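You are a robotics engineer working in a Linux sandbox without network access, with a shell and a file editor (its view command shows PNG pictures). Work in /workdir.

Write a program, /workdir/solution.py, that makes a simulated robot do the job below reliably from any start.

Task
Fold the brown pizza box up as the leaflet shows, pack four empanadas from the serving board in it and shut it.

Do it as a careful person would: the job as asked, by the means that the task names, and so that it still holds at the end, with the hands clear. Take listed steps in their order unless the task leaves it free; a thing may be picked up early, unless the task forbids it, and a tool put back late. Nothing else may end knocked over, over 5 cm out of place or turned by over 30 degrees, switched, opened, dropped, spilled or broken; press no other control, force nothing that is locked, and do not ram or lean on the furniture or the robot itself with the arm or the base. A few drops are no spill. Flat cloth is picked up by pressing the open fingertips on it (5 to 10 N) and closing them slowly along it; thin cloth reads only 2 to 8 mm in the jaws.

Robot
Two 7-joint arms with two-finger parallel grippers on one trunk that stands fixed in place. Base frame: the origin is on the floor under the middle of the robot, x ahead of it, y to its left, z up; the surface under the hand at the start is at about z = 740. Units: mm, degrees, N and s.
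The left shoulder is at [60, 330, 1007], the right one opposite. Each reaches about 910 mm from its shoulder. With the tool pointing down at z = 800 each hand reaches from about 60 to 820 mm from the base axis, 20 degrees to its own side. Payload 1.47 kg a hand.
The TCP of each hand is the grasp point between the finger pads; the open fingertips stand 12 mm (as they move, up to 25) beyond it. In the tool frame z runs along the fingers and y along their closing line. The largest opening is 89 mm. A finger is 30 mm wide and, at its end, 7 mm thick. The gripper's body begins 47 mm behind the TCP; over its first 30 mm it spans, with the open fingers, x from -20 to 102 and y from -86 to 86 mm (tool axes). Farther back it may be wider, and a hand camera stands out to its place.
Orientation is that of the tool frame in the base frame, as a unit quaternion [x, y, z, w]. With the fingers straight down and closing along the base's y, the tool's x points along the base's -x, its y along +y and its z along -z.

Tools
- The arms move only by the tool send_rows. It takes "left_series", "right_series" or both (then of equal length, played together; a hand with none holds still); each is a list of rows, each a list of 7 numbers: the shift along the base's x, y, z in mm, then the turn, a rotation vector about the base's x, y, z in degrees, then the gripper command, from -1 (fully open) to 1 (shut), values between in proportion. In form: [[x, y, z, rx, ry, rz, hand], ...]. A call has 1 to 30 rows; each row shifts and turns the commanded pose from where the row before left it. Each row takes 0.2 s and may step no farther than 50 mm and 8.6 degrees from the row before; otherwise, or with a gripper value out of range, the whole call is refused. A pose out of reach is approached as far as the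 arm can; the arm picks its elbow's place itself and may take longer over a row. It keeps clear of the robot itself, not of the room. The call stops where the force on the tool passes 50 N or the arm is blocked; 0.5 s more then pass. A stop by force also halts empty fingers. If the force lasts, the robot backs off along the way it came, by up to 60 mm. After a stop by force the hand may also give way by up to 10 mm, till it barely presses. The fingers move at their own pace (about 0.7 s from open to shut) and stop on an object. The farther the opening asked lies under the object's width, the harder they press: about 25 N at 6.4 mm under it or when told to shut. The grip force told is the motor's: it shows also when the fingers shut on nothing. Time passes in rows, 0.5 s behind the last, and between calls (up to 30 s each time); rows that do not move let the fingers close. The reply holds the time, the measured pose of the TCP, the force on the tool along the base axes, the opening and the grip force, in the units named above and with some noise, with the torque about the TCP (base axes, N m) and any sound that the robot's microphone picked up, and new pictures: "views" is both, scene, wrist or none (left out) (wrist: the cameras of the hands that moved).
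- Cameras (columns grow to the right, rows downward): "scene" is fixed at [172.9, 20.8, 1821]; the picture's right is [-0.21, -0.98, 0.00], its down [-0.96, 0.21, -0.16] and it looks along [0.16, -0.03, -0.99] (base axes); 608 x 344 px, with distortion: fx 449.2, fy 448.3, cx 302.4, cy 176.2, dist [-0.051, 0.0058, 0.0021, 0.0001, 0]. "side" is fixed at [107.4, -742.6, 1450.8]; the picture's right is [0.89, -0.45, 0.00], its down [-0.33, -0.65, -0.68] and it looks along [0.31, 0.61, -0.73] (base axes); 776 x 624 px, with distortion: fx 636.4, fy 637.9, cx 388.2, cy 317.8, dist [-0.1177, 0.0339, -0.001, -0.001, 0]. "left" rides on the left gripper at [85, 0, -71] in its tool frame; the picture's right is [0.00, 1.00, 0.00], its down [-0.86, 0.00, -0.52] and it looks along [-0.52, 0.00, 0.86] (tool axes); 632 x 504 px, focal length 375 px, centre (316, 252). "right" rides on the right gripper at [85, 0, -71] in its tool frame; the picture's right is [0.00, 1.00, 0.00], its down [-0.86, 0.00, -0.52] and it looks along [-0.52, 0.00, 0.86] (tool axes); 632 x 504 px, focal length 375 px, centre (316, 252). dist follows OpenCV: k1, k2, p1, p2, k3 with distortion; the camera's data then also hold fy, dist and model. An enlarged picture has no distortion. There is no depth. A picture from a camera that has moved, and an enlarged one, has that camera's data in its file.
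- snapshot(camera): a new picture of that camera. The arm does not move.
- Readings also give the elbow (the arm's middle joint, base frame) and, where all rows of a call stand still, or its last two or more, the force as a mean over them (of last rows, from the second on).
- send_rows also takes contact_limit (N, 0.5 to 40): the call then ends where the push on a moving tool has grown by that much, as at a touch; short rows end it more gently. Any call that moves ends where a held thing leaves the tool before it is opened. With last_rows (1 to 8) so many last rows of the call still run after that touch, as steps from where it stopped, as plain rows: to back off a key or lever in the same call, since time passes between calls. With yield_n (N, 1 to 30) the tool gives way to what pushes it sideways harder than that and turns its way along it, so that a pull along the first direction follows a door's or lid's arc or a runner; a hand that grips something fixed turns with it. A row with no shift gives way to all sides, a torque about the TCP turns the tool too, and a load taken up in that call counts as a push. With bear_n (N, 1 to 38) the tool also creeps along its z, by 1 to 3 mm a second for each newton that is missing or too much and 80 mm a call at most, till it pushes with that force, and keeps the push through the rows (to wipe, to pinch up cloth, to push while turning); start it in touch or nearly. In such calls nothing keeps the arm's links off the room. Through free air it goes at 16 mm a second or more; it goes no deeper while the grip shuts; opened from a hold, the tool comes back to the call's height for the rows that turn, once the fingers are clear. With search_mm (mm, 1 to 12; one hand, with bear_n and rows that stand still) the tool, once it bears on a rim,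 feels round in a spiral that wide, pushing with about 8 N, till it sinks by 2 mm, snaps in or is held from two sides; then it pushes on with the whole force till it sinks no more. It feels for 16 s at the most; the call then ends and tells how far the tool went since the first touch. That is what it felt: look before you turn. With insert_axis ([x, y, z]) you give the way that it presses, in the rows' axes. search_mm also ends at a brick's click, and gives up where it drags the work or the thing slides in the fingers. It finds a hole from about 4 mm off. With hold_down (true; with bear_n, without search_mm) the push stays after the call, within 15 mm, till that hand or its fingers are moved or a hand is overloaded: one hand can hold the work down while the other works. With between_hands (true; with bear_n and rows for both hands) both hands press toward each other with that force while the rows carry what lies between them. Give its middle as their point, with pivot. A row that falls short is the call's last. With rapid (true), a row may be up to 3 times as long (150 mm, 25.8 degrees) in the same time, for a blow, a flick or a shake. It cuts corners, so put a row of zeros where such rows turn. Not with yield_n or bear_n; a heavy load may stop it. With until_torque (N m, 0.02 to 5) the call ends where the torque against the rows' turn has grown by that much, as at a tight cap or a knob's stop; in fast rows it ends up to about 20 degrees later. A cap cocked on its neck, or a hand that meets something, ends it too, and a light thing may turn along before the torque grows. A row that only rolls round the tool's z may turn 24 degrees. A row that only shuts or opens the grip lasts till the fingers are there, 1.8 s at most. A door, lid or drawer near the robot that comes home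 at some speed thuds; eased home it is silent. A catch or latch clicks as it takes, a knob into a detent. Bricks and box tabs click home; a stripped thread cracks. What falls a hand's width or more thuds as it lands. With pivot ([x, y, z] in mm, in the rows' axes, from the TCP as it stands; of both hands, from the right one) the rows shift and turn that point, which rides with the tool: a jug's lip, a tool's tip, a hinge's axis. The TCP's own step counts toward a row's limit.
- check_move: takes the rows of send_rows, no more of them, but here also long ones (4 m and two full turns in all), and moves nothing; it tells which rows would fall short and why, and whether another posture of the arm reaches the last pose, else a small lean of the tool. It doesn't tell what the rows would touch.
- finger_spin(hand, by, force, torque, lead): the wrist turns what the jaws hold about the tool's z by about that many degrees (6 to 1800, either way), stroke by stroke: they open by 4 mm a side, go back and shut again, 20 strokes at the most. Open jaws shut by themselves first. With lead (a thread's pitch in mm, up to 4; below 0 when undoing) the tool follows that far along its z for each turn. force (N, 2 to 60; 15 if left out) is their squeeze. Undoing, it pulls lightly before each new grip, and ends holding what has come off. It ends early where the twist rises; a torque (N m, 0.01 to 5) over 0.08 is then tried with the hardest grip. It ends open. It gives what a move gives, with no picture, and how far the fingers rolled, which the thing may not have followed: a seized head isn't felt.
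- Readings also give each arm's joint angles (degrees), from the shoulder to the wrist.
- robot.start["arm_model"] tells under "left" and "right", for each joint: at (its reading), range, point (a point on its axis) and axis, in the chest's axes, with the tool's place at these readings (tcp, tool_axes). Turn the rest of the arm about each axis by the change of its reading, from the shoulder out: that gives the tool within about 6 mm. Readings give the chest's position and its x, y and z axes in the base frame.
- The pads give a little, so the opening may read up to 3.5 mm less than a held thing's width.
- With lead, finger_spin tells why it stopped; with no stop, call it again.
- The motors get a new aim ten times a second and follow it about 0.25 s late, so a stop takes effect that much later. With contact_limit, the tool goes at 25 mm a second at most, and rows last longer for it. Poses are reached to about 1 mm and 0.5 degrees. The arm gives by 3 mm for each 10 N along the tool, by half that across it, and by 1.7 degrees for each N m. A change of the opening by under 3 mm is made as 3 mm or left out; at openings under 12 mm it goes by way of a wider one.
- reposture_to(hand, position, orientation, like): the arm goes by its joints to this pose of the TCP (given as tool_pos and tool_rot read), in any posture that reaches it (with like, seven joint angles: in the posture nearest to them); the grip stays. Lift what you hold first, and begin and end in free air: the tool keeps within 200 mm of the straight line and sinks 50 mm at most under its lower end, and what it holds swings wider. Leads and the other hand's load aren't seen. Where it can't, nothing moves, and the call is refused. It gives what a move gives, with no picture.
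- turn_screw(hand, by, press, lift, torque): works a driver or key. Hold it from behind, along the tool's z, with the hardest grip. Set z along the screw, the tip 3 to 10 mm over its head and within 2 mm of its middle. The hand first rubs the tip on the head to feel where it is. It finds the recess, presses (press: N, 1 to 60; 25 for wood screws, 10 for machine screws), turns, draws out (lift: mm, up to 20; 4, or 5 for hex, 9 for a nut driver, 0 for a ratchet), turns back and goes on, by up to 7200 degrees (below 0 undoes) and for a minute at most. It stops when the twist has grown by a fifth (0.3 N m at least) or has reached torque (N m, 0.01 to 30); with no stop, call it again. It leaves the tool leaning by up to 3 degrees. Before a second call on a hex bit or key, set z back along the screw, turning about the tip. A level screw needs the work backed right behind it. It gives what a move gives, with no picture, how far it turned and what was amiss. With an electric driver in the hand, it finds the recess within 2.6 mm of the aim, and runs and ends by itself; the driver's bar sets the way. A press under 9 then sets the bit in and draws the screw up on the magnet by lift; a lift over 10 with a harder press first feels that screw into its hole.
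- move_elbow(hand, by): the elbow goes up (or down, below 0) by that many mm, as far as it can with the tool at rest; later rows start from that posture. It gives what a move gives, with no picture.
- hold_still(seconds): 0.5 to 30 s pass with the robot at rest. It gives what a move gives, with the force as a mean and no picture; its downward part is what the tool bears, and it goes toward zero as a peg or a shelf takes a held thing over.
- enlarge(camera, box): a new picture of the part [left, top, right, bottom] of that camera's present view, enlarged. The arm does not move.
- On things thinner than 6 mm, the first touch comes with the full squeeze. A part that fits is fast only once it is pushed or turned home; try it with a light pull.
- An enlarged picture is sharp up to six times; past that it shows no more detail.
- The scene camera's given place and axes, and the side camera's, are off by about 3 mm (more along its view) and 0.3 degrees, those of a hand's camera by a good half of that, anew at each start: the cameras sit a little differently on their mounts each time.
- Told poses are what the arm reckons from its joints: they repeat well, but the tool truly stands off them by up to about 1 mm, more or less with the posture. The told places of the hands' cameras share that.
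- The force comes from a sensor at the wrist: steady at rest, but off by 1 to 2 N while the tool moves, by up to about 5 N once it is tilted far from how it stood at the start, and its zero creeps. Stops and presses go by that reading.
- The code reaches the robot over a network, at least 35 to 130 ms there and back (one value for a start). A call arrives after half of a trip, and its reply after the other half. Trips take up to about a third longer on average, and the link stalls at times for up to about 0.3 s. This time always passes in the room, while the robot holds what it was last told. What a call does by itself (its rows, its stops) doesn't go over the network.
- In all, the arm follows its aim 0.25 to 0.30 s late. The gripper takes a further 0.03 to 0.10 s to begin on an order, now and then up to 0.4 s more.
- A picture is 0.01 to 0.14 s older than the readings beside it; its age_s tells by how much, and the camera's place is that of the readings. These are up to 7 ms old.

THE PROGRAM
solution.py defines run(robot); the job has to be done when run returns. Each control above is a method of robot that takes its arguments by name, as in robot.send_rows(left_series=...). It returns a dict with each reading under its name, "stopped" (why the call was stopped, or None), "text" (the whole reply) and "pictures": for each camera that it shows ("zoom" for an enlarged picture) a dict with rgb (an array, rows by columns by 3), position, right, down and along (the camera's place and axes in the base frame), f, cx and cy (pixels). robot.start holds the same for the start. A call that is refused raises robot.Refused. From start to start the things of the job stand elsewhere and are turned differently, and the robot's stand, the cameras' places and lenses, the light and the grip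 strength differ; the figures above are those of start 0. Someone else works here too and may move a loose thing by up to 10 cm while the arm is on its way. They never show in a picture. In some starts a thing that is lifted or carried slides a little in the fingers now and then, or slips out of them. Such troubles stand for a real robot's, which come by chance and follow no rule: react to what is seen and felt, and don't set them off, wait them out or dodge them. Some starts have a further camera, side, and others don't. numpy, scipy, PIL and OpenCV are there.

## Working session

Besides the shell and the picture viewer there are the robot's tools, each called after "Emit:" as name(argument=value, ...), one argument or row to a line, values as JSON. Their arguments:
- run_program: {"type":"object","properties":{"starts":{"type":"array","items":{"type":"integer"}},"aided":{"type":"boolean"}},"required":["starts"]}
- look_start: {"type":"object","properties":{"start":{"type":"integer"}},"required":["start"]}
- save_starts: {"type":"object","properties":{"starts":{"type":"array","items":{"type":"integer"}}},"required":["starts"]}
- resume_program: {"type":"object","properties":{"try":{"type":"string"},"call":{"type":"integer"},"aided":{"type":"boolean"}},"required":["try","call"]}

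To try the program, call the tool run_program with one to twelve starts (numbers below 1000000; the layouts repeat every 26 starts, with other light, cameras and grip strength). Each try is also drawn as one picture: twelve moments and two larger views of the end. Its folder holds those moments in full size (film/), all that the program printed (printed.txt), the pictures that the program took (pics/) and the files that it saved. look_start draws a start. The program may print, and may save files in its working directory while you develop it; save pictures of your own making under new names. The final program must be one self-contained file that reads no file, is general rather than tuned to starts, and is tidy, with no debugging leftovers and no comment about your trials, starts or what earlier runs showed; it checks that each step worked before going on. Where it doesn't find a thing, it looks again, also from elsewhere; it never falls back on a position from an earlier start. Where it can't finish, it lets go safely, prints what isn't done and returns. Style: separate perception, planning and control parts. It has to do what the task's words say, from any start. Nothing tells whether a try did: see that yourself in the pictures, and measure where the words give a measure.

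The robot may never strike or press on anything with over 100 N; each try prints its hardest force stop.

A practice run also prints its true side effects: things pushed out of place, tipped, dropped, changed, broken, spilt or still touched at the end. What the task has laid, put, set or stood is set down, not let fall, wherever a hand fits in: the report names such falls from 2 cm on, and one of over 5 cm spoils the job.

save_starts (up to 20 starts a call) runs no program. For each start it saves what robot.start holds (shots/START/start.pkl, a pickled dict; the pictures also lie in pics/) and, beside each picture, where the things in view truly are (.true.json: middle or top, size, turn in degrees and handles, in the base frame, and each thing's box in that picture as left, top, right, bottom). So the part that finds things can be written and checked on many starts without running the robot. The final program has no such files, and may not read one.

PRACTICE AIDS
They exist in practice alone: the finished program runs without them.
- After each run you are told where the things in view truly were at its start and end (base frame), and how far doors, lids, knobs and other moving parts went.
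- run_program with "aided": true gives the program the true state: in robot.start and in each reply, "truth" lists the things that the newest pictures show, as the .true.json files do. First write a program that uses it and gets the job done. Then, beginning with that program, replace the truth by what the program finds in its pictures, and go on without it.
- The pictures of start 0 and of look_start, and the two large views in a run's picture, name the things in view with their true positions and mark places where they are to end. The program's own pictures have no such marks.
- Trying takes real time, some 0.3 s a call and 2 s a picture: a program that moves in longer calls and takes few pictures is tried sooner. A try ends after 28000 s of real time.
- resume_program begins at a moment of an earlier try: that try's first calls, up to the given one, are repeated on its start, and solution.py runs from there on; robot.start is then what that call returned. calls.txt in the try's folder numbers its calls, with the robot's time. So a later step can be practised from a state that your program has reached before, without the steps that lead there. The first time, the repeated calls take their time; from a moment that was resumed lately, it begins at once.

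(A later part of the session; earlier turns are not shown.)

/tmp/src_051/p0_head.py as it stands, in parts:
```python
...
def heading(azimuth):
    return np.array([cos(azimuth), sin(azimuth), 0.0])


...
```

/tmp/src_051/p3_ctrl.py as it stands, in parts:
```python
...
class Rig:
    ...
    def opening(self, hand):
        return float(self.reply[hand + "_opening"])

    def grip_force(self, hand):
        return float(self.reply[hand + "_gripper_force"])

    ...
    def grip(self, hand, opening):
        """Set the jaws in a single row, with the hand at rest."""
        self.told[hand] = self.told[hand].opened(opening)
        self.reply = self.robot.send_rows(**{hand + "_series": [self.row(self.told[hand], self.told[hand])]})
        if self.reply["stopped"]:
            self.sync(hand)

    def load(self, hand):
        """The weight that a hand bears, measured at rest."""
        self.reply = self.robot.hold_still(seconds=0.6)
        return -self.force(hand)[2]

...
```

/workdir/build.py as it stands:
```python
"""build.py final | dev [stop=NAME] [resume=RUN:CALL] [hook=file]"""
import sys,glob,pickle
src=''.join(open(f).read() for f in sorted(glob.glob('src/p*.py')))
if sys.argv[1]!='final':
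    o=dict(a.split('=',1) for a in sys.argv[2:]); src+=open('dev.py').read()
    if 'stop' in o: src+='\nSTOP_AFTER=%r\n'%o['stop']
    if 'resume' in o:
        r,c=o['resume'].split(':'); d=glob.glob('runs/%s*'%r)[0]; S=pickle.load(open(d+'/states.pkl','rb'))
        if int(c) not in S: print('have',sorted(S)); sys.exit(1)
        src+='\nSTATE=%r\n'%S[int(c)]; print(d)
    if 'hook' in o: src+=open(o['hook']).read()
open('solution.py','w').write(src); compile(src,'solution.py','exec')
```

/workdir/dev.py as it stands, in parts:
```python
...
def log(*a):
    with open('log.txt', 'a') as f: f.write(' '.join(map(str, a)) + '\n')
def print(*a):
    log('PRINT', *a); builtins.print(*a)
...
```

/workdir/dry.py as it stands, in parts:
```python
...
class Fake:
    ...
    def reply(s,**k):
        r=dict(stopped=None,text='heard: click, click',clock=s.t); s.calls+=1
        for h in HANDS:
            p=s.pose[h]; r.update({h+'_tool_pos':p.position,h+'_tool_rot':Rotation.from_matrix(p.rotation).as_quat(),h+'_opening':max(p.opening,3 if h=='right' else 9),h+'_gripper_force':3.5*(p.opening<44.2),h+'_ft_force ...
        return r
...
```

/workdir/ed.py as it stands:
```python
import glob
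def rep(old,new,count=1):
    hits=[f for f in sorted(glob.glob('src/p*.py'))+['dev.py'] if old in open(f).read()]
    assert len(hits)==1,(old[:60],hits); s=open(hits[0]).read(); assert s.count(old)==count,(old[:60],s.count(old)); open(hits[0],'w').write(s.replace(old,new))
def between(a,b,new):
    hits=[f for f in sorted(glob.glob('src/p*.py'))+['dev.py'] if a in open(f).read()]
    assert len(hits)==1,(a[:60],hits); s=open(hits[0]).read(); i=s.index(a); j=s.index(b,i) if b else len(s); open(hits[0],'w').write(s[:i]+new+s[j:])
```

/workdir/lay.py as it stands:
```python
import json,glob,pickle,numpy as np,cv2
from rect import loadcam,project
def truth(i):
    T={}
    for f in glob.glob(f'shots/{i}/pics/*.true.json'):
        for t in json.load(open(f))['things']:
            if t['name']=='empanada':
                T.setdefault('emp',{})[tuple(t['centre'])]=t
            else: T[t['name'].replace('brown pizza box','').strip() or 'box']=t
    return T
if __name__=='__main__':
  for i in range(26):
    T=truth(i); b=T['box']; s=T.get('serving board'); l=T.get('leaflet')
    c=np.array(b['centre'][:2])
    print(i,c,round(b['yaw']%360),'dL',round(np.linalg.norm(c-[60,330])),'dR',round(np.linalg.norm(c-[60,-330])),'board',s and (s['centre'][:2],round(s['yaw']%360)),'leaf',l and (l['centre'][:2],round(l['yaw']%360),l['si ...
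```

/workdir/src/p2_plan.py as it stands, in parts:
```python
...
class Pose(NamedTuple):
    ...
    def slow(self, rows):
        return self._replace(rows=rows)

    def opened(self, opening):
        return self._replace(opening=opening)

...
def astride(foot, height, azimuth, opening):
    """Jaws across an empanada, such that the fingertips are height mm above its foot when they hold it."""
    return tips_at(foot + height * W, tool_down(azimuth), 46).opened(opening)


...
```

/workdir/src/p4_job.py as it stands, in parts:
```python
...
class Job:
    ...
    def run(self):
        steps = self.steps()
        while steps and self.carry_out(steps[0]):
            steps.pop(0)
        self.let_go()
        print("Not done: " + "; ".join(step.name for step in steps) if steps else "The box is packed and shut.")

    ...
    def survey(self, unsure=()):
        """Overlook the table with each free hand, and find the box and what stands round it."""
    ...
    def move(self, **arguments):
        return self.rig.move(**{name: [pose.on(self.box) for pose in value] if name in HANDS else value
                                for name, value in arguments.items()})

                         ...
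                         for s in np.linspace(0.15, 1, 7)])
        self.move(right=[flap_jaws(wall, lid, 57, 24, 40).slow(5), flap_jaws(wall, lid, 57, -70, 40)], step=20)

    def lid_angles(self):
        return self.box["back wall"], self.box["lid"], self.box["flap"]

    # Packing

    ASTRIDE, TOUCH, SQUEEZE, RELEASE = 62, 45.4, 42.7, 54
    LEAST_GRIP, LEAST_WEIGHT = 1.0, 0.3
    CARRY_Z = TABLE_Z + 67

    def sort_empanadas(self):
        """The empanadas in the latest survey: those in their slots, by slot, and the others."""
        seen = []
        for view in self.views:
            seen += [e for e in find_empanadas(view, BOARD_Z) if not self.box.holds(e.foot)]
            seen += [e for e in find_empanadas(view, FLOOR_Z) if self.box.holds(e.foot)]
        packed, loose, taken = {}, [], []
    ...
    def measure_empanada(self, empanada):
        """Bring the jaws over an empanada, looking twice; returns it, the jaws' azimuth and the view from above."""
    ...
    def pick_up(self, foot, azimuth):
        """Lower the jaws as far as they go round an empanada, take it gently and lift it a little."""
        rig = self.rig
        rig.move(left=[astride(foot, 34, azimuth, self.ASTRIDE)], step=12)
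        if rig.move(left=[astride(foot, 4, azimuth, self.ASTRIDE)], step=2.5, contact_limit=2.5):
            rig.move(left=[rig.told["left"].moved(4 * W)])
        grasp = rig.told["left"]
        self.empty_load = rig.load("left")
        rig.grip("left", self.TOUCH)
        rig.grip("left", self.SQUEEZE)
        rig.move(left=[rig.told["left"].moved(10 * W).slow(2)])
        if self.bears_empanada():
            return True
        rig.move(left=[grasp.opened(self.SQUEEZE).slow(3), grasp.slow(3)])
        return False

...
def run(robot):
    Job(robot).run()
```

```bash
cd /workdir && cat > /tmp/e2.py <<'E'
from ed import *
rep('''    ASTRIDE, TOUCH, SQUEEZE, RELEASE = 62, 45.4, 42.7, 54
    LEAST_GRIP, LEAST_WEIGHT = 1.0, 0.3
''','''    ASTRIDE, SQUEEZE, RELEASE = 62, 44.3, 54
    LEAST_GRIP, LEAST_WEIGHT = 1.0, 0.5
''')
rep('''        rig.grip("left", self.TOUCH)
''','')
E
PYTHONPATH=. python3 /tmp/e2.py
python3 - <<'E'
import sys; sys.path.insert(0,'/workdir')
import os; os.chdir('/workdir')
from lay import truth
print({i:tuple(round(v) for v in truth(i)['box']['centre'][:2]) for i in (0,2,5,7,10,13,14,15,16,17,18,25)})
E
cat > h_grip3.py <<'E'

def grip_test(job, asks, seed):
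    rig = job.rig; job.survey(); rng = np.random.default_rng(seed)
    loose = sorted(job.sort_empanadas()[1], key=lambda e: e.foot[0])
    def read(): return '%.1f/%.1f' % (rig.opening('left'), rig.grip_force('left'))
    for e, ask in zip(loose, asks):
        out = []; fresh = False; low = 0; first = ask
        try:
            for rep in range(17):
                if not fresh:
                    e, az, _ = job.measure_empanada(e); fresh = True
                    rig.move(left=[astride(e.foot, 34, az, 62)]); rig.move(left=[astride(e.foot, 4, az, 62)], step=4, contact_limit=2.5)
                    foot, a = e.foot, az
                else:
                    a = az + rng.uniform(-1.5, 1.5); foot = e.foot + heading(az + 90) * rng.uniform(-1.2, 1.2) + heading(az) * rng.uniform(-2, 2) + W * rng.uniform(-0.7, 0.7)
                    rig.move(left=[astride(foot, 4, a, 62)])
                empty = rig.load('left')
                rig.grip('left', ask); t = read() + ('L' if rig.reply['stopped'] else ''); g = rig.grip_force('left')
                rig.told['left'] = rig.told['left'].opened(ask)
                n = rig.robot.n
                rig.move(left=[astride(foot, 14, a, ask).slow(2), astride(foot, 36, a, ask), astride(foot + 25 * heading(az), 36, a + 8, ask), astride(foot - 25 * heading(az), 36, a - 8, ask), astride(foot, 20, a, ask).slow(2)], step=25)
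                t += '^' + ('L' if rig.robot.n > n + 1 else '')
                w = rig.load('left') - empty; t += read() + 'w%.1f' % w
                rig.move(left=[astride(e.foot, 4, az, ask).slow(4)], contact_limit=4)
                rig.grip('left', 62); out.append(t)
                if w < 0.45 and rig.grip_force('left') < 1.2:
                    fresh = False; rig.move(left=[astride(e.foot, 130, az, 62)], step=30)
                    low += 1
                    if low % 2 == 0 or ask < 45: ask -= 0.8; out.append('ASK%.1f' % ask)
                    if ask < 42.5: break
        except Failed as f: out.append(str(f))
        log('G', first, ' '.join(out))
        rig.move(left=[astride(e.foot, 130, az, 62)], step=30)
def HOOK(job):
    x, y = job.rig.robot.truth['box']['centre'][:2] if 'box' in job.rig.robot.truth else (0, 0)
    for k, (a, b) in enumerate(PLACES):
        if abs(x - a) < 1.5 and abs(y - b) < 1.5: return grip_test(job, (44.3, 45.3, 44.3, 44.8 if k % 2 else 43.9), k)
    job.run()
E
```

```text
{0: (403, -128), 2: (370, -91), 5: (474, -145), 7: (390, -146), 10: (422, -211), 13: (439, -190), 14: (530, -222), 15: (424, -174), 16: (461, -213), 17: (451, -56), 18: (461, -176), 25: (389, -224)}
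```

```bash
cd /workdir && echo "PLACES = [(403, -128), (370, -91), (474, -145), (390, -146), (422, -211), (439, -190)]" >> h_grip3.py && python3 build.py dev hook=h_grip3.py && python3 -c "import ast;ast.parse(open('solution.py').read())"
```

```text
(no output)
```

Emit:
run_program(
  starts=[78,80,83,85,88,91,40,41,42,43,44,103],
  aided=true,
)

```text
start 78: the program ran to its end; ended at 650 s after 487 calls; force stops 0; side effects: empanada was let fall 3 cm into its place; picture: runs/052_start78/film.png
truly, at the start (base frame, mm): brown pizza box middle [403.0, -128.0, 741.0], turned 168.0 degrees; empanada middle [354.0, 238.0, 766.0], turned 140.0 degrees; brown pizza box inside top [402.0, -130.0, 743.0], turned 168.0 degrees; empanada middle [411.0, 289.0, 766.0], turned 133.0 degrees; empanada middle [306.0, 179.0, 766.0], turned 135.0 degrees; empanada middle [455.0, 351.0, 766.0], turned 142.0 degrees; serving board middle [383.0, 266.0, 746.0], turned 138.0 degrees; brown pizza box front wall middle [425.0, -25.0, 741.0], turned to -0.0 degrees (shut 90.0, open 0.0); brown pizza box wall top middle [430.0, 2.0, 741.0], turned to -0.0 degrees (shut 90.0, open 0.0); brown pizza box right side middle [260.0, -98.0, 741.0], turned to 0.0 degrees (shut 90.0, open 0.0); brown pizza box inner wall middle [436.0, 28.0, 741.0], turned to -0.0 degrees (shut 90.0, open 0.0); brown pizza box back wall middle [381.0, -232.0, 741.0], turned to -0.0 degrees (shut 90.0, open 0.0); brown pizza box right front ear middle [283.0, 7.0, 741.0], turned to -0.0 degrees (shut 90.0, open 0.0); brown pizza box right back ear middle [239.0, -201.0, 741.0], turned to 0.0 degrees (shut 90.0, open 0.0); brown pizza box left side middle [545.0, -159.0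, 741.0], turned to 0.0 degrees (shut 90.0, open 0.0); brown pizza box left front ear middle [567.0, -53.0, 741.0], turned to -0.0 degrees (shut 90.0, open 0.0)
truly, at the end (base frame, mm): brown pizza box middle [403.0, -128.0, 741.0], turned 168.0 degrees; empanada middle [292.0, 176.0, 766.0], turned 135.0 degrees; brown pizza box inside top [402.0, -130.0, 743.0], turned 168.0 degrees; empanada middle [351.0, 240.0, 766.0], turned 141.0 degrees; empanada middle [402.0, 297.0, 766.0], turned 133.0 degrees; empanada middle [459.0, 342.0, 766.0], turned 144.0 degrees; serving board middle [383.0, 266.0, 746.0], turned 138.0 degrees; brown pizza box inner wall middle [436.0, 28.0, 741.0], turned to -0.0 degrees (shut 90.0, open 0.0); brown pizza box wall top middle [430.0, 2.0, 741.0], turned to -0.0 degrees (shut 90.0, open 0.0); brown pizza box front wall middle [425.0, -25.0, 741.0], turned to -0.0 degrees (shut 90.0, open 0.0); brown pizza box right front ear middle [283.0, 7.0, 741.0], turned to -0.0 degrees (shut 90.0, open 0.0); brown pizza box left lid wing middle [492.0, -361.0, 741.0], turned to 0.0 degrees (shut 90.0, open 0.0); brown pizza box left front ear middle [567.0, -53.0, 741.0], turned to -0.0 degrees (shut 90.0, open 0.0)
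truly, parts that move: brown pizza box front wall turns from 90 (shut) to 0 (open) degrees: -0 at the start, -0 to -0 on the way, -0 at the end; brown pizza box wall top turns from 90 (shut) to 0 (open) degrees: -0 at the start, -0 to -0 on the way, -0 at the end; brown pizza box right side turns from 90 (shut) to 0 (open) degrees: 0 at the start, 0 to 0 on the way, 0 at the end; brown pizza box inner wall turns from 90 (shut) to 0 (open) degrees: -0 at the start, -0 to -0 on the way, -0 at the end; brown pizza box back wall turns from 90 (shut) to 0 (open) degrees: -0 at the start, -0 to -0 on the way, -0 at the end; brown pizza box right front ear turns from 90 (shut) to 0 (open) degrees: -0 at the start, -0 to -0 on the way, -0 at the end; brown pizza box right back ear turns from 90 (shut) to 0 (open) degrees: 0 at the start, 0 to 0 on the way, 0 at the end; brown pizza box left side turns from 90 (shut) to 0 (open) degrees: 0 at the start, 0 to 0 on the way, 0 at the end

start 80: the program ran to its end; ended at 654 s after 517 calls; force stops 0; side effects: empanada was let fall 3 cm into its place; picture: runs/052_start80/film.png
truly, at the start (base frame, mm): brown pizza box middle [370.0, -91.0, 741.0], turned 178.0 degrees; empanada middle [529.0, 251.0, 766.0], turned 107.0 degrees; brown pizza box inside top [370.0, -93.0, 743.0], turned 178.0 degrees; empanada middle [308.0, 194.0, 766.0], turned 100.0 degrees; empanada middle [457.0, 226.0, 766.0], turned 98.0 degrees; empanada middle [381.0, 216.0, 766.0], turned 105.0 degrees; brown pizza box left side middle [516.0, -96.0, 741.0], turned to 0.0 degrees (shut 90.0, open 0.0); brown pizza box left front ear middle [518.0, 12.0, 741.0], turned to -0.0 degrees (shut 90.0, open 0.0); brown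 pizza box front wall middle [373.0, 14.0, 741.0], turned to -0.0 degrees (shut 90.0, open 0.0); brown pizza box wall top middle [374.0, 42.0, 741.0], turned to -0.0 degrees (shut 90.0, open 0.0); brown pizza box left back ear middle [512.0, -201.0, 741.0], turned to 0.0 degrees (shut 90.0, open 0.0); brown pizza box inner wall middle [375.0, 68.0, 741.0], turned to -0.0 degrees (shut 90.0, open 0.0); brown pizza box back wall middle [367.0, -197.0, 741.0], turned to -0.0 degrees (shut 90.0, open 0.0); brown pizza box right side middle [224.0, -87.0, 741.0], turned to 0.0 degrees (shut 90.0, open 0.0); serving board middle [421.0, 222.0, 746.0], turned 103.0 degrees; brown pizza box left lid wing middle [499.0, -305.0, 741.0], turned to 0.0 degrees (shut 90.0, open 0.0)
truly, at the end (base frame, mm): brown pizza box middle [370.0, -91.0, 741.0], turned 178.0 degrees; empanada middle [315.0, 196.0, 766.0], turned 101.0 degrees; brown pizza box inside top [370.0, -93.0, 743.0], turned 178.0 degrees; empanada middle [391.0, 224.0, 766.0], turned 104.0 degrees; empanada middle [465.0, 207.0, 766.0], turned 104.0 degrees; empanada middle [541.0, 232.0, 766.0], turned 116.0 degrees; serving board middle [421.0, 222.0, 746.0], turned 103.0 degrees; brown pizza box left front ear middle [518.0, 12.0, 741.0], turned to -0.0 degrees (shut 90.0, open 0.0); brown pizza box inner wall middle [375.0, 68.0, 741.0], turned to -0.0 degrees (shut 90.0, open 0.0); brown pizza box wall top middle [374.0, 42.0, 741.0], turned to -0.0 degrees (shut 90.0, open 0.0); brown pizza box front wall middle [373.0, 14.0, 741.0], turned to -0.0 degrees (shut 90.0, open 0.0); brown pizza box left side middle [516.0, -96.0, 741.0], turned to 0.0 degrees (shut 90.0, open 0.0); brown pizza box right front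 ear middle [228.0, 20.0, 741.0], turned to -0.0 degrees (shut 90.0, open 0.0); brown pizza box left lid wing middle [499.0, -305.0, 741.0], turned to 0.0 degrees (shut 90.0, open 0.0)
truly, parts that move: brown pizza box left side turns from 90 (shut) to 0 (open) degrees: 0 at the start, 0 to 0 on the way, 0 at the end; brown pizza box left front ear turns from 90 (shut) to 0 (open) degrees: -0 at the start, -0 to -0 on the way, -0 at the end; brown pizza box front wall turns from 90 (shut) to 0 (open) degrees: -0 at the start, -0 to -0 on the way, -0 at the end; brown pizza box wall top turns from 90 (shut) to 0 (open) degrees: -0 at the start, -0 to -0 on the way, -0 at the end; brown pizza box left back ear turns from 90 (shut) to 0 (open) degrees: 0 at the start, 0 to 0 on the way, 0 at the end; brown pizza box inner wall turns from 90 (shut) to 0 (open) degrees: -0 at the start, -0 to -0 on the way, -0 at the end; brown pizza box back wall turns from 90 (shut) to 0 (open) degrees: -0 at the start, -0 to -0 on the way, -0 at the end; brown pizza box right side turns from 90 (shut) to 0 (open) degrees: 0 at the start, 0 to 0 on the way, 0 at the end

start 83: the program ran to its end; ended at 438 s after 326 calls; force stops 0; side effects: none; picture: runs/052_start83/film.png
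truly, at the start (base frame, mm): brown pizza box middle [474.0, -145.0, 741.0], turned 167.0 degrees; empanada middle [600.0, 308.0, 766.0], turned -149.0 degrees; brown pizza box inside top [474.0, -147.0, 743.0], turned 167.0 degrees; empanada middle [548.0, 364.0, 766.0], turned -140.0 degrees; empanada middle [687.0, 184.0, 766.0], turned -147.0 degrees; empanada middle [639.0, 242.0, 766.0], turned -142.0 degrees; serving board middle [617.0, 276.0, 746.0], turned -144.0 degrees; brown pizza box front wall middle [499.0, -42.0, 741.0], turned to -0.0 degrees (shut 90.0, open 0.0); brown pizza box wall top middle [505.0, -16.0, 741.0], turned to -0.0 degrees (shut 90.0, open 0.0); brown pizza box back wall middle [450.0, -248.0, 741.0], turned to -0.0 degrees (shut 90.0, open 0.0); brown pizza box inner wall middle [512.0, 10.0, 741.0], turned to -0.0 degrees (shut 90.0, open 0.0); brown pizza box right side middle [333.0, -112.0, 741.0], turned to 0.0 degrees (shut 90.0, open 0.0); brown pizza box left side middle [616.0, -179.0, 741.0], turned to 0.0 degrees (shut 90.0, open 0.0); brown pizza box right front ear middle [358.0, -7.0, 741.0], turned to -0.0 degrees (shut 90.0, open 0.0); brown pizza box left front ear middle [641.0, -75.0, 741.0], turned to -0.0 degrees (shut 90.0, open 0.0); brown pizza box right back ear middle [309.0, -214.0, 741.0], turned to 0.0 degrees (shut 90.0, open 0.0)
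truly, at the end (base frame, mm): brown pizza box middle [474.0, -145.0, 741.0], turned 167.0 degrees; empanada middle [556.0, 368.0, 766.0], turned -139.0 degrees; brown pizza box inside top [474.0, -147.0, 743.0], turned 167.0 degrees; empanada middle [603.0, 303.0, 766.0], turned -149.0 degrees; empanada middle [649.0, 231.0, 766.0], turned -142.0 degrees; empanada middle [695.0, 177.0, 766.0], turned -143.0 degrees; serving board middle [617.0, 276.0, 746.0], turned -144.0 degrees; brown pizza box inner wall middle [512.0, 10.0, 741.0], turned to -0.0 degrees (shut 90.0, open 0.0); brown pizza box left front ear middle [641.0, -75.0, 741.0], turned to -0.0 degrees (shut 90.0, open 0.0); brown pizza box wall top middle [505.0, -16.0, 741.0], turned to -0.0 degrees (shut 90.0, open 0.0); brown pizza box front wall middle [499.0, -42.0, 741.0], turned to -0.0 degrees (shut 90.0, open 0.0); leaflet middle [800.0, -182.0, 873.0], turned -98.0 degrees; brown pizza box left side middle [616.0, -179.0, 741.0], turned to 0.0 degrees (shut 90.0, open 0.0); brown pizza box right front ear middle [358.0, -7.0, 741.0], turned to -0.0 degrees (shut 90.0, open 0.0); brown pizza box lid middle [427.0, -346.0, 741.0], turned to 0.0 degrees (shut 90.0, open 0.0)
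truly, parts that move: brown pizza box front wall turns from 90 (shut) to 0 (open) degrees: -0 at the start, -0 to -0 on the way, -0 at the end; brown pizza box wall top turns from 90 (shut) to 0 (open) degrees: -0 at the start, -0 to -0 on the way, -0 at the end; brown pizza box back wall turns from 90 (shut) to 0 (open) degrees: -0 at the start, -0 to -0 on the way, -0 at the end; brown pizza box inner wall turns from 90 (shut) to 0 (open) degrees: -0 at the start, -0 to -0 on the way, -0 at the end; brown pizza box right side turns from 90 (shut) to 0 (open) degrees: 0 at the start, 0 to 0 on the way, 0 at the end; brown pizza box left side turns from 90 (shut) to 0 (open) degrees: 0 at the start, 0 to 0 on the way, 0 at the end; brown pizza box right front ear turns from 90 (shut) to 0 (open) degrees: -0 at the start, -0 to -0 on the way, -0 at the end; brown pizza box left front ear turns from 90 (shut) to 0 (open) degrees: -0 at the start, -0 to -0 on the way, -0 at the end

start 85: the program ran to its end; ended at 538 s after 429 calls; force stops 0; side effects: emp broken; picture: runs/052_start85/film.png
truly, at the start (base frame, mm): brown pizza box middle [390.0, -146.0, 741.0], turned 163.0 degrees; empanada middle [453.0, 289.0, 766.0], turned 56.0 degrees; brown pizza box inside top [390.0, -148.0, 743.0], turned 163.0 degrees; empanada middle [576.0, 200.0, 766.0], turned 58.0 degrees; empanada middle [389.0, 330.0, 766.0], turned 51.0 degrees; empanada middle [510.0, 238.0, 766.0], turned 49.0 degrees; brown pizza box left back ear middle [498.0, -290.0, 741.0], turned to 0.0 degrees (shut 90.0, open 0.0); brown pizza box left lid wing middle [457.0, -386.0, 741.0], turned to 0.0 degrees (shut 90.0, open 0.0); brown pizza box left side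 middle [529.0, -189.0, 741.0], turned to 0.0 degrees (shut 90.0, open 0.0); serving board middle [484.0, 263.0, 746.0], turned 54.0 degrees; leaflet middle [725.0, -141.0, 873.0], turned -98.0 degrees; brown pizza box back wall middle [359.0, -247.0, 741.0], turned to -0.0 degrees (shut 90.0, open 0.0); brown pizza box lid middle [329.0, -343.0, 741.0], turned to 0.0 degrees (shut 90.0, open 0.0); brown pizza box left front ear middle [561.0, -87.0, 741.0], turned to -0.0 degrees (shut 90.0, open 0.0); brown pizza box lid flap middle [300.0, -435.0, 741.0], turned to 0.0 degrees (shut 90.0, open 0.0); brown pizza box front wall middle [422.0, -45.0, 741.0], turned to -0.0 degrees (shut 90.0, open 0.0)
truly, at the end (base frame, mm): brown pizza box middle [390.0, -146.0, 741.0], turned 163.0 degrees; empanada middle [388.0, 329.0, 766.0], turned 51.0 degrees; brown pizza box inside top [390.0, -148.0, 743.0], turned 163.0 degrees; empanada middle [455.0, 288.0, 766.0], turned 54.0 degrees; empanada middle [511.0, 234.0, 766.0], turned 48.0 degrees; empanada middle [575.0, 200.0, 766.0], turned 58.0 degrees; serving board middle [484.0, 263.0, 746.0], turned 54.0 degrees; brown pizza box inner wall middle [438.0, 7.0, 741.0], turned to -0.0 degrees (shut 90.0, open 0.0); brown pizza box wall top middle [430.0, -19.0, 741.0], turned to -0.0 degrees (shut 90.0, open 0.0); brown pizza box left front ear middle [561.0, -87.0, 741.0], turned to -0.0 degrees (shut 90.0, open 0.0); brown pizza box front wall middle [422.0, -45.0, 741.0], turned to -0.0 degrees (shut 90.0, open 0.0); leaflet middle [725.0, -141.0, 873.0], turned -98.0 degrees; brown pizza box right front ear middle [283.0, 0.0, 741.0], turned to -0.0 degrees (shut 90.0, open 0.0); brown pizza box left side middle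 [529.0, -189.0, 741.0], turned to 0.0 degrees (shut 90.0, open 0.0); brown pizza box left back ear middle [498.0, -290.0, 741.0], turned to 0.0 degrees (shut 90.0, open 0.0); brown pizza box left lid wing middle [457.0, -386.0, 741.0], turned to 0.0 degrees (shut 90.0, open 0.0)
truly, parts that move: brown pizza box left back ear turns from 90 (shut) to 0 (open) degrees: 0 at the start, 0 to 0 on the way, 0 at the end; brown pizza box left lid wing turns from 90 (shut) to 0 (open) degrees: 0 at the start, 0 to 0 on the way, 0 at the end; brown pizza box left side turns from 90 (shut) to 0 (open) degrees: 0 at the start, 0 to 0 on the way, 0 at the end; brown pizza box back wall turns from 90 (shut) to 0 (open) degrees: -0 at the start, -0 to -0 on the way, -0 at the end; brown pizza box lid turns from 90 (shut) to 0 (open) degrees: 0 at the start, 0 to 0 on the way, 0 at the end; brown pizza box left front ear turns from 90 (shut) to 0 (open) degrees: -0 at the start, -0 to -0 on the way, -0 at the end; brown pizza box lid flap turns from 90 (shut) to 0 (open) degrees: 0 at the start, 0 to 0 on the way, 0 at the end; brown pizza box front wall turns from 90 (shut) to 0 (open) degrees: -0 at the start, -0 to -0 on the way, -0 at the end

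start 88: the program ran to its end; ended at 529 s after 419 calls; force stops 0; side effects: none; picture: runs/052_start88/film.png
truly, at the start (base frame, mm): brown pizza box middle [422.0, -211.0, 741.0], turned 179.0 degrees; empanada middle [331.0, 89.0, 766.0], turned -91.0 degrees; brown pizza box inside top [422.0, -213.0, 743.0], turned 179.0 degrees; empanada middle [408.0, 91.0, 766.0], turned -100.0 degrees; empanada middle [483.0, 76.0, 766.0], turned -93.0 degrees; empanada middle [559.0, 74.0, 766.0], turned -98.0 degrees; serving board middle [443.0, 83.0, 746.0], turned -95.0 degrees; brown pizza box inner wall middle [423.0, -51.0, 741.0], turned to -0.0 degrees (shut 90.0, open 0.0); brown pizza box wall top middle [423.0, -78.0, 741.0], turned to -0.0 degrees (shut 90.0, open 0.0); brown pizza box back wall middle [421.0, -317.0, 741.0], turned to -0.0 degrees (shut 90.0, open 0.0); brown pizza box front wall middle [423.0, -106.0, 741.0], turned to -0.0 degrees (shut 90.0, open 0.0); brown pizza box right side middle [276.0, -210.0, 741.0], turned to 0.0 degrees (shut 90.0, open 0.0); brown pizza box right back ear middle [275.0, -315.0, 741.0], turned to 0.0 degrees (shut 90.0, open 0.0); brown pizza box left front ear middle [568.0, -105.0, 741.0], turned to -0.0 degrees (shut 90.0, open 0.0); brown pizza box left side middle [567.0, -213.0, 741.0], turned to 0.0 degrees (shut 90.0, open 0.0); brown pizza box right front ear middle [277.0, -102.0, 741.0], turned to -0.0 degrees (shut 90.0, open 0.0)
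truly, at the end (base frame, mm): brown pizza box middle [422.0, -211.0, 741.0], turned 179.0 degrees; empanada middle [330.0, 94.0, 766.0], turned -93.0 degrees; brown pizza box inside top [422.0, -213.0, 743.0], turned 179.0 degrees; empanada middle [392.0, 69.0, 765.0], turned -96.0 degrees; empanada middle [480.0, 77.0, 766.0], turned -93.0 degrees; empanada middle [551.0, 70.0, 766.0], turned -97.0 degrees; serving board middle [443.0, 83.0, 746.0], turned -95.0 degrees; brown pizza box inner wall middle [423.0, -51.0, 741.0], turned to -0.0 degrees (shut 90.0, open 0.0); brown pizza box left front ear middle [568.0, -105.0, 741.0], turned to -0.0 degrees (shut 90.0, open 0.0); brown pizza box wall top middle [423.0, -78.0, 741.0], turned to -0.0 degrees (shut 90.0, open 0.0); brown pizza box front wall middle [423.0, -106.0, 741.0], turned to -0.0 degrees (shut 90.0, open 0.0); brown pizza box left side middle [567.0, -213.0, 741.0], turned to 0.0 degrees (shut 90.0, open 0.0); brown pizza box right front ear middle [277.0, -102.0, 741.0], turned to -0.0 degrees (shut 90.0, open 0.0); brown pizza box left back ear middle [566.0, -318.0, 741.0], turned to 0.0 degrees (shut 90.0, open 0.0); brown pizza box right side middle [276.0, -210.0, 741.0], turned to 0.0 degrees (shut 90.0, open 0.0); leaflet middle [741.0, -321.0, 873.0], turned -89.0 degrees
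truly, parts that move: brown pizza box inner wall turns from 90 (shut) to 0 (open) degrees: -0 at the start, -0 to -0 on the way, -0 at the end; brown pizza box wall top turns from 90 (shut) to 0 (open) degrees: -0 at the start, -0 to -0 on the way, -0 at the end; brown pizza box back wall turns from 90 (shut) to 0 (open) degrees: -0 at the start, -0 to -0 on the way, -0 at the end; brown pizza box front wall turns from 90 (shut) to 0 (open) degrees: -0 at the start, -0 to -0 on the way, -0 at the end; brown pizza box right side turns from 90 (shut) to 0 (open) degrees: 0 at the start, 0 to 0 on the way, 0 at the end; brown pizza box right back ear turns from 90 (shut) to 0 (open) degrees: 0 at the start, 0 to 0 on the way, 0 at the end; brown pizza box left front ear turns from 90 (shut) to 0 (open) degrees: -0 at the start, -0 to -0 on the way, -0 at the end; brown pizza box left side turns from 90 (shut) to 0 (open) degrees: 0 at the start, 0 to 0 on the way, 0 at the end

start 91: the program ran to its end; ended at 501 s after 388 calls; force stops 0; side effects: emp broken; emp broken; picture: runs/052_start91/film.png
truly, at the start (base frame, mm): brown pizza box middle [439.0, -190.0, 741.0], turned 148.0 degrees; empanada middle [488.0, 142.0, 766.0], turned -146.0 degrees; brown pizza box inside top [438.0, -192.0, 743.0], turned 148.0 degrees; empanada middle [439.0, 200.0, 766.0], turned -141.0 degrees; empanada middle [400.0, 266.0, 766.0], turned -148.0 degrees; empanada middle [348.0, 322.0, 766.0], turned -139.0 degrees; serving board middle [418.0, 234.0, 746.0], turned -143.0 degrees; brown pizza box front wall middle [495.0, -100.0, 741.0], turned to -0.0 degrees (shut 90.0, open 0.0); brown pizza box wall top middle [509.0, -77.0, 741.0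], turned to -0.0 degrees (shut 90.0, open 0.0); brown pizza box inner wall middle [523.0, -54.0, 741.0], turned to -0.0 degrees (shut 90.0, open 0.0); brown pizza box right side middle [315.0, -114.0, 741.0], turned to 0.0 degrees (shut 90.0, open 0.0); brown pizza box right front ear middle [372.0, -22.0, 741.0], turned to -0.0 degrees (shut 90.0, open 0.0); brown pizza box back wall middle [384.0, -280.0, 741.0], turned to -0.0 degrees (shut 90.0, open 0.0); brown pizza box left side middle [563.0, -267.0, 741.0], turned to 0.0 degrees (shut 90.0, open 0.0); brown pizza box left front ear middle [619.0, -175.0, 741.0], turned to -0.0 degrees (shut 90.0, open 0.0); brown pizza box right back ear middle [260.0, -204.0, 741.0], turned to 0.0 degrees (shut 90.0, open 0.0)
truly, at the end (base frame, mm): brown pizza box middle [439.0, -190.0, 741.0], turned 148.0 degrees; empanada middle [350.0, 322.0, 766.0], turned -139.0 degrees; brown pizza box inside top [438.0, -192.0, 743.0], turned 148.0 degrees; empanada middle [403.0, 268.0, 766.0], turned -148.0 degrees; empanada middle [441.0, 195.0, 766.0], turned -138.0 degrees; empanada middle [487.0, 142.0, 766.0], turned -147.0 degrees; serving board middle [418.0, 234.0, 746.0], turned -143.0 degrees; brown pizza box inner wall middle [523.0, -54.0, 741.0], turned to -0.0 degrees (shut 90.0, open 0.0); brown pizza box right front ear middle [372.0, -22.0, 741.0], turned to -0.0 degrees (shut 90.0, open 0.0); brown pizza box wall top middle [509.0, -77.0, 741.0], turned to -0.0 degrees (shut 90.0, open 0.0); brown pizza box front wall middle [495.0, -100.0, 741.0], turned to -0.0 degrees (shut 90.0, open 0.0); brown pizza box right side middle [315.0, -114.0, 741.0], turned to 0.0 degrees (shut 90.0, open 0.0); leaflet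 middle [760.0, -111.0, 873.0], turned -77.0 degrees; brown pizza box left front ear middle [619.0, -175.0, 741.0], turned to -0.0 degrees (shut 90.0, open 0.0); brown pizza box right back ear middle [260.0, -204.0, 741.0], turned to 0.0 degrees (shut 90.0, open 0.0); brown pizza box left back ear middle [508.0, -356.0, 741.0], turned to 0.0 degrees (shut 90.0, open 0.0)
truly, parts that move: brown pizza box front wall turns from 90 (shut) to 0 (open) degrees: -0 at the start, -0 to -0 on the way, -0 at the end; brown pizza box wall top turns from 90 (shut) to 0 (open) degrees: -0 at the start, -0 to -0 on the way, -0 at the end; brown pizza box inner wall turns from 90 (shut) to 0 (open) degrees: -0 at the start, -0 to -0 on the way, -0 at the end; brown pizza box right side turns from 90 (shut) to 0 (open) degrees: 0 at the start, 0 to 0 on the way, 0 at the end; brown pizza box right front ear turns from 90 (shut) to 0 (open) degrees: -0 at the start, -0 to -0 on the way, -0 at the end; brown pizza box back wall turns from 90 (shut) to 0 (open) degrees: -0 at the start, -0 to -0 on the way, -0 at the end; brown pizza box left side turns from 90 (shut) to 0 (open) degrees: 0 at the start, 0 to 0 on the way, 0 at the end; brown pizza box left front ear turns from 90 (shut) to 0 (open) degrees: -0 at the start, -0 to -0 on the way, -0 at the end

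start 40: the program ran to its end; ended at 797 s after 438 calls; force stops 0; side effects: none; picture: runs/052_start40/film.png
truly, at the start (base frame, mm): brown pizza box middle [530.0, -222.0, 741.0], turned -180.0 degrees; empanada middle [684.0, 45.0, 766.0], turned -137.0 degrees; brown pizza box inside top [530.0, -223.0, 743.0], turned -180.0 degrees; empanada middle [517.0, 200.0, 766.0], turned -130.0 degrees; empanada middle [577.0, 153.0, 766.0], turned -139.0 degrees; empanada middle [626.0, 95.0, 766.0], turned -132.0 degrees; brown pizza box right front ear middle [384.0, -115.0, 741.0], turned to -0.0 degrees (shut 90.0, open 0.0); brown pizza box front wall middle [529.0, -116.0, 741.0], turned to -0.0 degrees (shut 90.0, open 0.0); brown pizza box wall top middle [529.0, -89.0, 741.0], turned to -0.0 degrees (shut 90.0, open 0.0); brown pizza box right side middle [384.0, -222.0, 741.0], turned to 0.0 degrees (shut 90.0, open 0.0); brown pizza box inner wall middle [529.0, -62.0, 741.0], turned to -0.0 degrees (shut 90.0, open 0.0); serving board middle [600.0, 125.0, 746.0], turned -134.0 degrees; brown pizza box right back ear middle [384.0, -327.0, 741.0], turned to 0.0 degrees (shut 90.0, open 0.0); brown pizza box back wall middle [530.0, -328.0, 741.0], turned to -0.0 degrees (shut 90.0, open 0.0); brown pizza box left front ear middle [675.0, -114.0, 741.0], turned to -0.0 degrees (shut 90.0, open 0.0); brown pizza box left side middle [675.0, -222.0, 741.0], turned to 0.0 degrees (shut 90.0, open 0.0)
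truly, at the end (base frame, mm): brown pizza box inside top [474.0, -116.0, 743.0], turned 180.0 degrees; brown pizza box back wall middle [473.0, -197.0, 766.0], turned to 87.4 degrees (shut 90.0, open 0.0); brown pizza box wall top middle [474.0, -36.0, 790.0], turned to 83.2 degrees (shut 90.0, open 0.0); brown pizza box lid middle [474.0, -122.0, 789.0], turned to 92.7 degrees (shut 90.0, open 0.0)
truly, parts that move: brown pizza box right front ear turns from 90 (shut) to 0 (open) degrees: -0 at the start, -78.1 to 168 on the way, 89.6 at the end; brown pizza box front wall turns from 90 (shut) to 0 (open) degrees: -0 at the start, -0 to 90.8 on the way, 89.4 at the end; brown pizza box wall top turns from 90 (shut) to 0 (open) degrees: -0 at the start, -1.6 to 97.8 on the way, 83.2 at the end; brown pizza box right side turns from 90 (shut) to 0 (open) degrees: 0 at the start, 0 to 161 on the way, 89.2 at the end; brown pizza box inner wall turns from 90 (shut) to 0 (open) degrees: -0 at the start, -1.2 to 108.7 on the way, 95.9 at the end; brown pizza box right back ear turns from 90 (shut) to 0 (open) degrees: 0 at the start, -78.1 to 166.3 on the way, 89.5 at the end; brown pizza box back wall turns from 90 (shut) to 0 (open) degrees: -0 at the start, -0.1 to 90.5 on the way, 87.4 at the end; brown pizza box left front ear turns from 90 (shut) to 0 (open) degrees: -0 at the start, -74.1 to 165.6 on the way, 89.6 at the end
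Trouble with packing empanada 3: the empanada has slipped out
The box is packed and shut.

start 41: the program ran to its end; ended at 729 s after 421 calls; force stops 0; side effects: none; picture: runs/052_start41/film.png
truly, at the start (base frame, mm): brown pizza box middle [424.0, -174.0, 741.0], turned -175.0 degrees; empanada middle [411.0, 253.0, 766.0], turned -144.0 degrees; brown pizza box inside top [424.0, -176.0, 743.0], turned -175.0 degrees; empanada middle [355.0, 305.0, 766.0], turned -135.0 degrees; empanada middle [455.0, 190.0, 766.0], turned -137.0 degrees; empanada middle [508.0, 136.0, 766.0], turned -142.0 degrees; brown pizza box front wall middle [415.0, -68.0, 741.0], turned to -0.0 degrees (shut 90.0, open 0.0); brown pizza box wall top middle [412.0, -41.0, 741.0], turned to -0.0 degrees (shut 90.0, open 0.0); brown pizza box left side middle [569.0, -161.0, 741.0], turned to 0.0 degrees (shut 90.0, open 0.0); brown pizza box inner wall middle [410.0, -15.0, 741.0], turned to -0.0 degrees (shut 90.0, open 0.0); brown pizza box back wall middle [434.0, -279.0, 741.0], turned to -0.0 degrees (shut 90.0, open 0.0); brown pizza box left front ear middle [560.0, -54.0, 741.0], turned to -0.0 degrees (shut 90.0, open 0.0); brown pizza box right side middle [279.0, -187.0, 741.0], turned to 0.0 degrees (shut 90.0, open 0.0); brown pizza box right front ear middle [270.0, -80.0, 741.0], turned to -0.0 degrees (shut 90.0, open 0.0); brown pizza box left back ear middle [578.0, -266.0, 741.0], turned to 0.0 degrees (shut 90.0, open 0.0); serving board middle [431.0, 223.0, 746.0], turned -139.0 degrees
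truly, at the end (base frame, mm): brown pizza box lid middle [402.0, -199.0, 790.0], turned to 92.0 degrees (shut 90.0, open 0.0); brown pizza box back wall middle [412.0, -274.0, 766.0], turned to 87.8 degrees (shut 90.0, open 0.0); serving board middle [431.0, 223.0, 746.0], turned -139.0 degrees
truly, parts that move: brown pizza box front wall turns from 90 (shut) to 0 (open) degrees: -0 at the start, -0 to 90.6 on the way, 89.5 at the end; brown pizza box wall top turns from 90 (shut) to 0 (open) degrees: -0 at the start, -1.6 to 98 on the way, 81.5 at the end; brown pizza box left side turns from 90 (shut) to 0 (open) degrees: 0 at the start, 0 to 161.2 on the way, 90 at the end; brown pizza box inner wall turns from 90 (shut) to 0 (open) degrees: -0 at the start, -1.2 to 108.5 on the way, 97.5 at the end; brown pizza box back wall turns from 90 (shut) to 0 (open) degrees: -0 at the start, -0.1 to 90.5 on the way, 87.8 at the end; brown pizza box left front ear turns from 90 (shut) to 0 (open) degrees: -0 at the start, -78.7 to 165.3 on the way, 89.6 at the end; brown pizza box right side turns from 90 (shut) to 0 (open) degrees: 0 at the start, 0 to 160.9 on the way, 89.1 at the end; brown pizza box right front ear turns from 90 (shut) to 0 (open) degrees: -0 at the start, -77.6 to 167.5 on the way, 89.6 at the end
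The box is packed and shut.

start 42: the program ran to its end; ended at 781 s after 441 calls; force stops 0; side effects: none; picture: runs/052_start42/film.png
truly, at the start (base frame, mm): brown pizza box middle [461.0, -213.0, 741.0], turned 172.0 degrees; empanada middle [585.0, 214.0, 766.0], turned 112.0 degrees; brown pizza box inside top [461.0, -215.0, 743.0], turned 172.0 degrees; empanada middle [370.0, 139.0, 766.0], turned 105.0 degrees; empanada middle [441.0, 167.0, 766.0], turned 110.0 degrees; empanada middle [515.0, 183.0, 766.0], turned 103.0 degrees; brown pizza box front wall middle [476.0, -108.0, 741.0], turned to -0.0 degrees (shut 90.0, open 0.0); serving board middle [480.0, 176.0, 746.0], turned 108.0 degrees; brown pizza box right side middle [317.0, -192.0, 741.0], turned to 0.0 degrees (shut 90.0, open 0.0); brown pizza box wall top middle [480.0, -81.0, 741.0], turned to -0.0 degrees (shut 90.0, open 0.0); brown pizza box right front ear middle [333.0, -86.0, 741.0], turned to -0.0 degrees (shut 90.0, open 0.0); brown pizza box back wall middle [446.0, -318.0, 741.0], turned to -0.0 degrees (shut 90.0, open 0.0); brown pizza box inner wall middle [484.0, -55.0, 741.0], turned to -0.0 degrees (shut 90.0, open 0.0); brown pizza box right back ear middle [302.0, -296.0, 741.0], turned to 0.0 degrees (shut 90.0, open 0.0); brown pizza box left side middle [605.0, -234.0, 741.0], turned to 0.0 degrees (shut 90.0, open 0.0); brown pizza box left front ear middle [621.0, -128.0, 741.0], turned to -0.0 degrees (shut 90.0, open 0.0)
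truly, at the end (base frame, mm): brown pizza box middle [391.0, -200.0, 741.0], turned -172.0 degrees; brown pizza box inside top [392.0, -202.0, 743.0], turned -172.0 degrees; brown pizza box lid middle [392.0, -207.0, 789.0], turned to 92.8 degrees (shut 90.0, open 0.0); brown pizza box back wall middle [403.0, -282.0, 766.0], turned to 87.4 degrees (shut 90.0, open 0.0); serving board middle [480.0, 176.0, 746.0], turned 108.0 degrees; brown pizza box wall top middle [381.0, -122.0, 790.0], turned to 84.2 degrees (shut 90.0, open 0.0); brown pizza box left lid wing middle [508.0, -188.0, 771.0], turned to 89.4 degrees (shut 90.0, open 0.0); brown pizza box right lid wing middle [276.0, -220.0, 771.0], turned to 89.0 degrees (shut 90.0, open 0.0)
truly, parts that move: brown pizza box front wall turns from 90 (shut) to 0 (open) degrees: -0 at the start, -0 to 90.7 on the way, 89.4 at the end; brown pizza box right side turns from 90 (shut) to 0 (open) degrees: 0 at the start, 0 to 161.5 on the way, 89.2 at the end; brown pizza box wall top turns from 90 (shut) to 0 (open) degrees: -0 at the start, -1.5 to 98 on the way, 84.2 at the end; brown pizza box right front ear turns from 90 (shut) to 0 (open) degrees: -0 at the start, -78.9 to 167.6 on the way, 89.6 at the end; brown pizza box back wall turns from 90 (shut) to 0 (open) degrees: -0 at the start, -0.1 to 90.5 on the way, 87.4 at the end; brown pizza box inner wall turns from 90 (shut) to 0 (open) degrees: -0 at the start, -1.1 to 108.7 on the way, 94.9 at the end; brown pizza box right back ear turns from 90 (shut) to 0 (open) degrees: 0 at the start, -78.9 to 164.8 on the way, 89.5 at the end; brown pizza box left side turns from 90 (shut) to 0 (open) degrees: 0 at the start, 0 to 161.3 on the way, 89.4 at the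 end
The box is packed and shut.

start 43: the program ran to its end; ended at 742 s after 407 calls; force stops 0; side effects: emp was dropped, not set down; empanada was let fall 6 cm into its place; picture: runs/052_start43/film.png
truly, at the start (base frame, mm): brown pizza box middle [451.0, -56.0, 741.0], turned 163.0 degrees; empanada middle [684.0, 237.0, 766.0], turned 94.0 degrees; brown pizza box inside top [451.0, -57.0, 743.0], turned 163.0 degrees; empanada middle [608.0, 228.0, 766.0], turned 85.0 degrees; empanada middle [456.0, 230.0, 766.0], turned 87.0 degrees; empanada middle [532.0, 235.0, 766.0], turned 92.0 degrees; brown pizza box front wall middle [483.0, 45.0, 741.0], turned to -0.0 degrees (shut 90.0, open 0.0); brown pizza box back wall middle [420.0, -157.0, 741.0], turned to -0.0 degrees (shut 90.0, open 0.0); brown pizza box wall top middle [491.0, 71.0, 741.0], turned to -0.0 degrees (shut 90.0, open 0.0); brown pizza box left side middle [590.0, -99.0, 741.0], turned to 0.0 degrees (shut 90.0, open 0.0); brown pizza box right side middle [312.0, -12.0, 741.0], turned to 0.0 degrees (shut 90.0, open 0.0); brown pizza box inner wall middle [499.0, 97.0, 741.0], turned to -0.0 degrees (shut 90.0, open 0.0); brown pizza box left back ear middle [558.0, -200.0, 741.0], turned to 0.0 degrees (shut 90.0, open 0.0); brown pizza box left front ear middle [622.0, 3.0, 741.0], turned to -0.0 degrees (shut 90.0, open 0.0); serving board middle [573.0, 232.0, 746.0], turned 90.0 degrees; brown pizza box right back ear middle [281.0, -113.0, 741.0], turned to 0.0 degrees (shut 90.0, open 0.0)
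truly, at the end (base frame, mm): brown pizza box inside top [434.0, -54.0, 743.0], turned -172.0 degrees; brown pizza box wall top middle [423.0, 26.0, 790.0], turned to 83.6 degrees (shut 90.0, open 0.0); brown pizza box front wall middle [423.0, 29.0, 766.0], turned to 89.4 degrees (shut 90.0, open 0.0); brown pizza box lid flap middle [424.0, 17.0, 769.0], turned to 86.6 degrees (shut 90.0, open 0.0); brown pizza box inner wall middle [424.0, 22.0, 767.0], turned to 95.5 degrees (shut 90.0, open 0.0)
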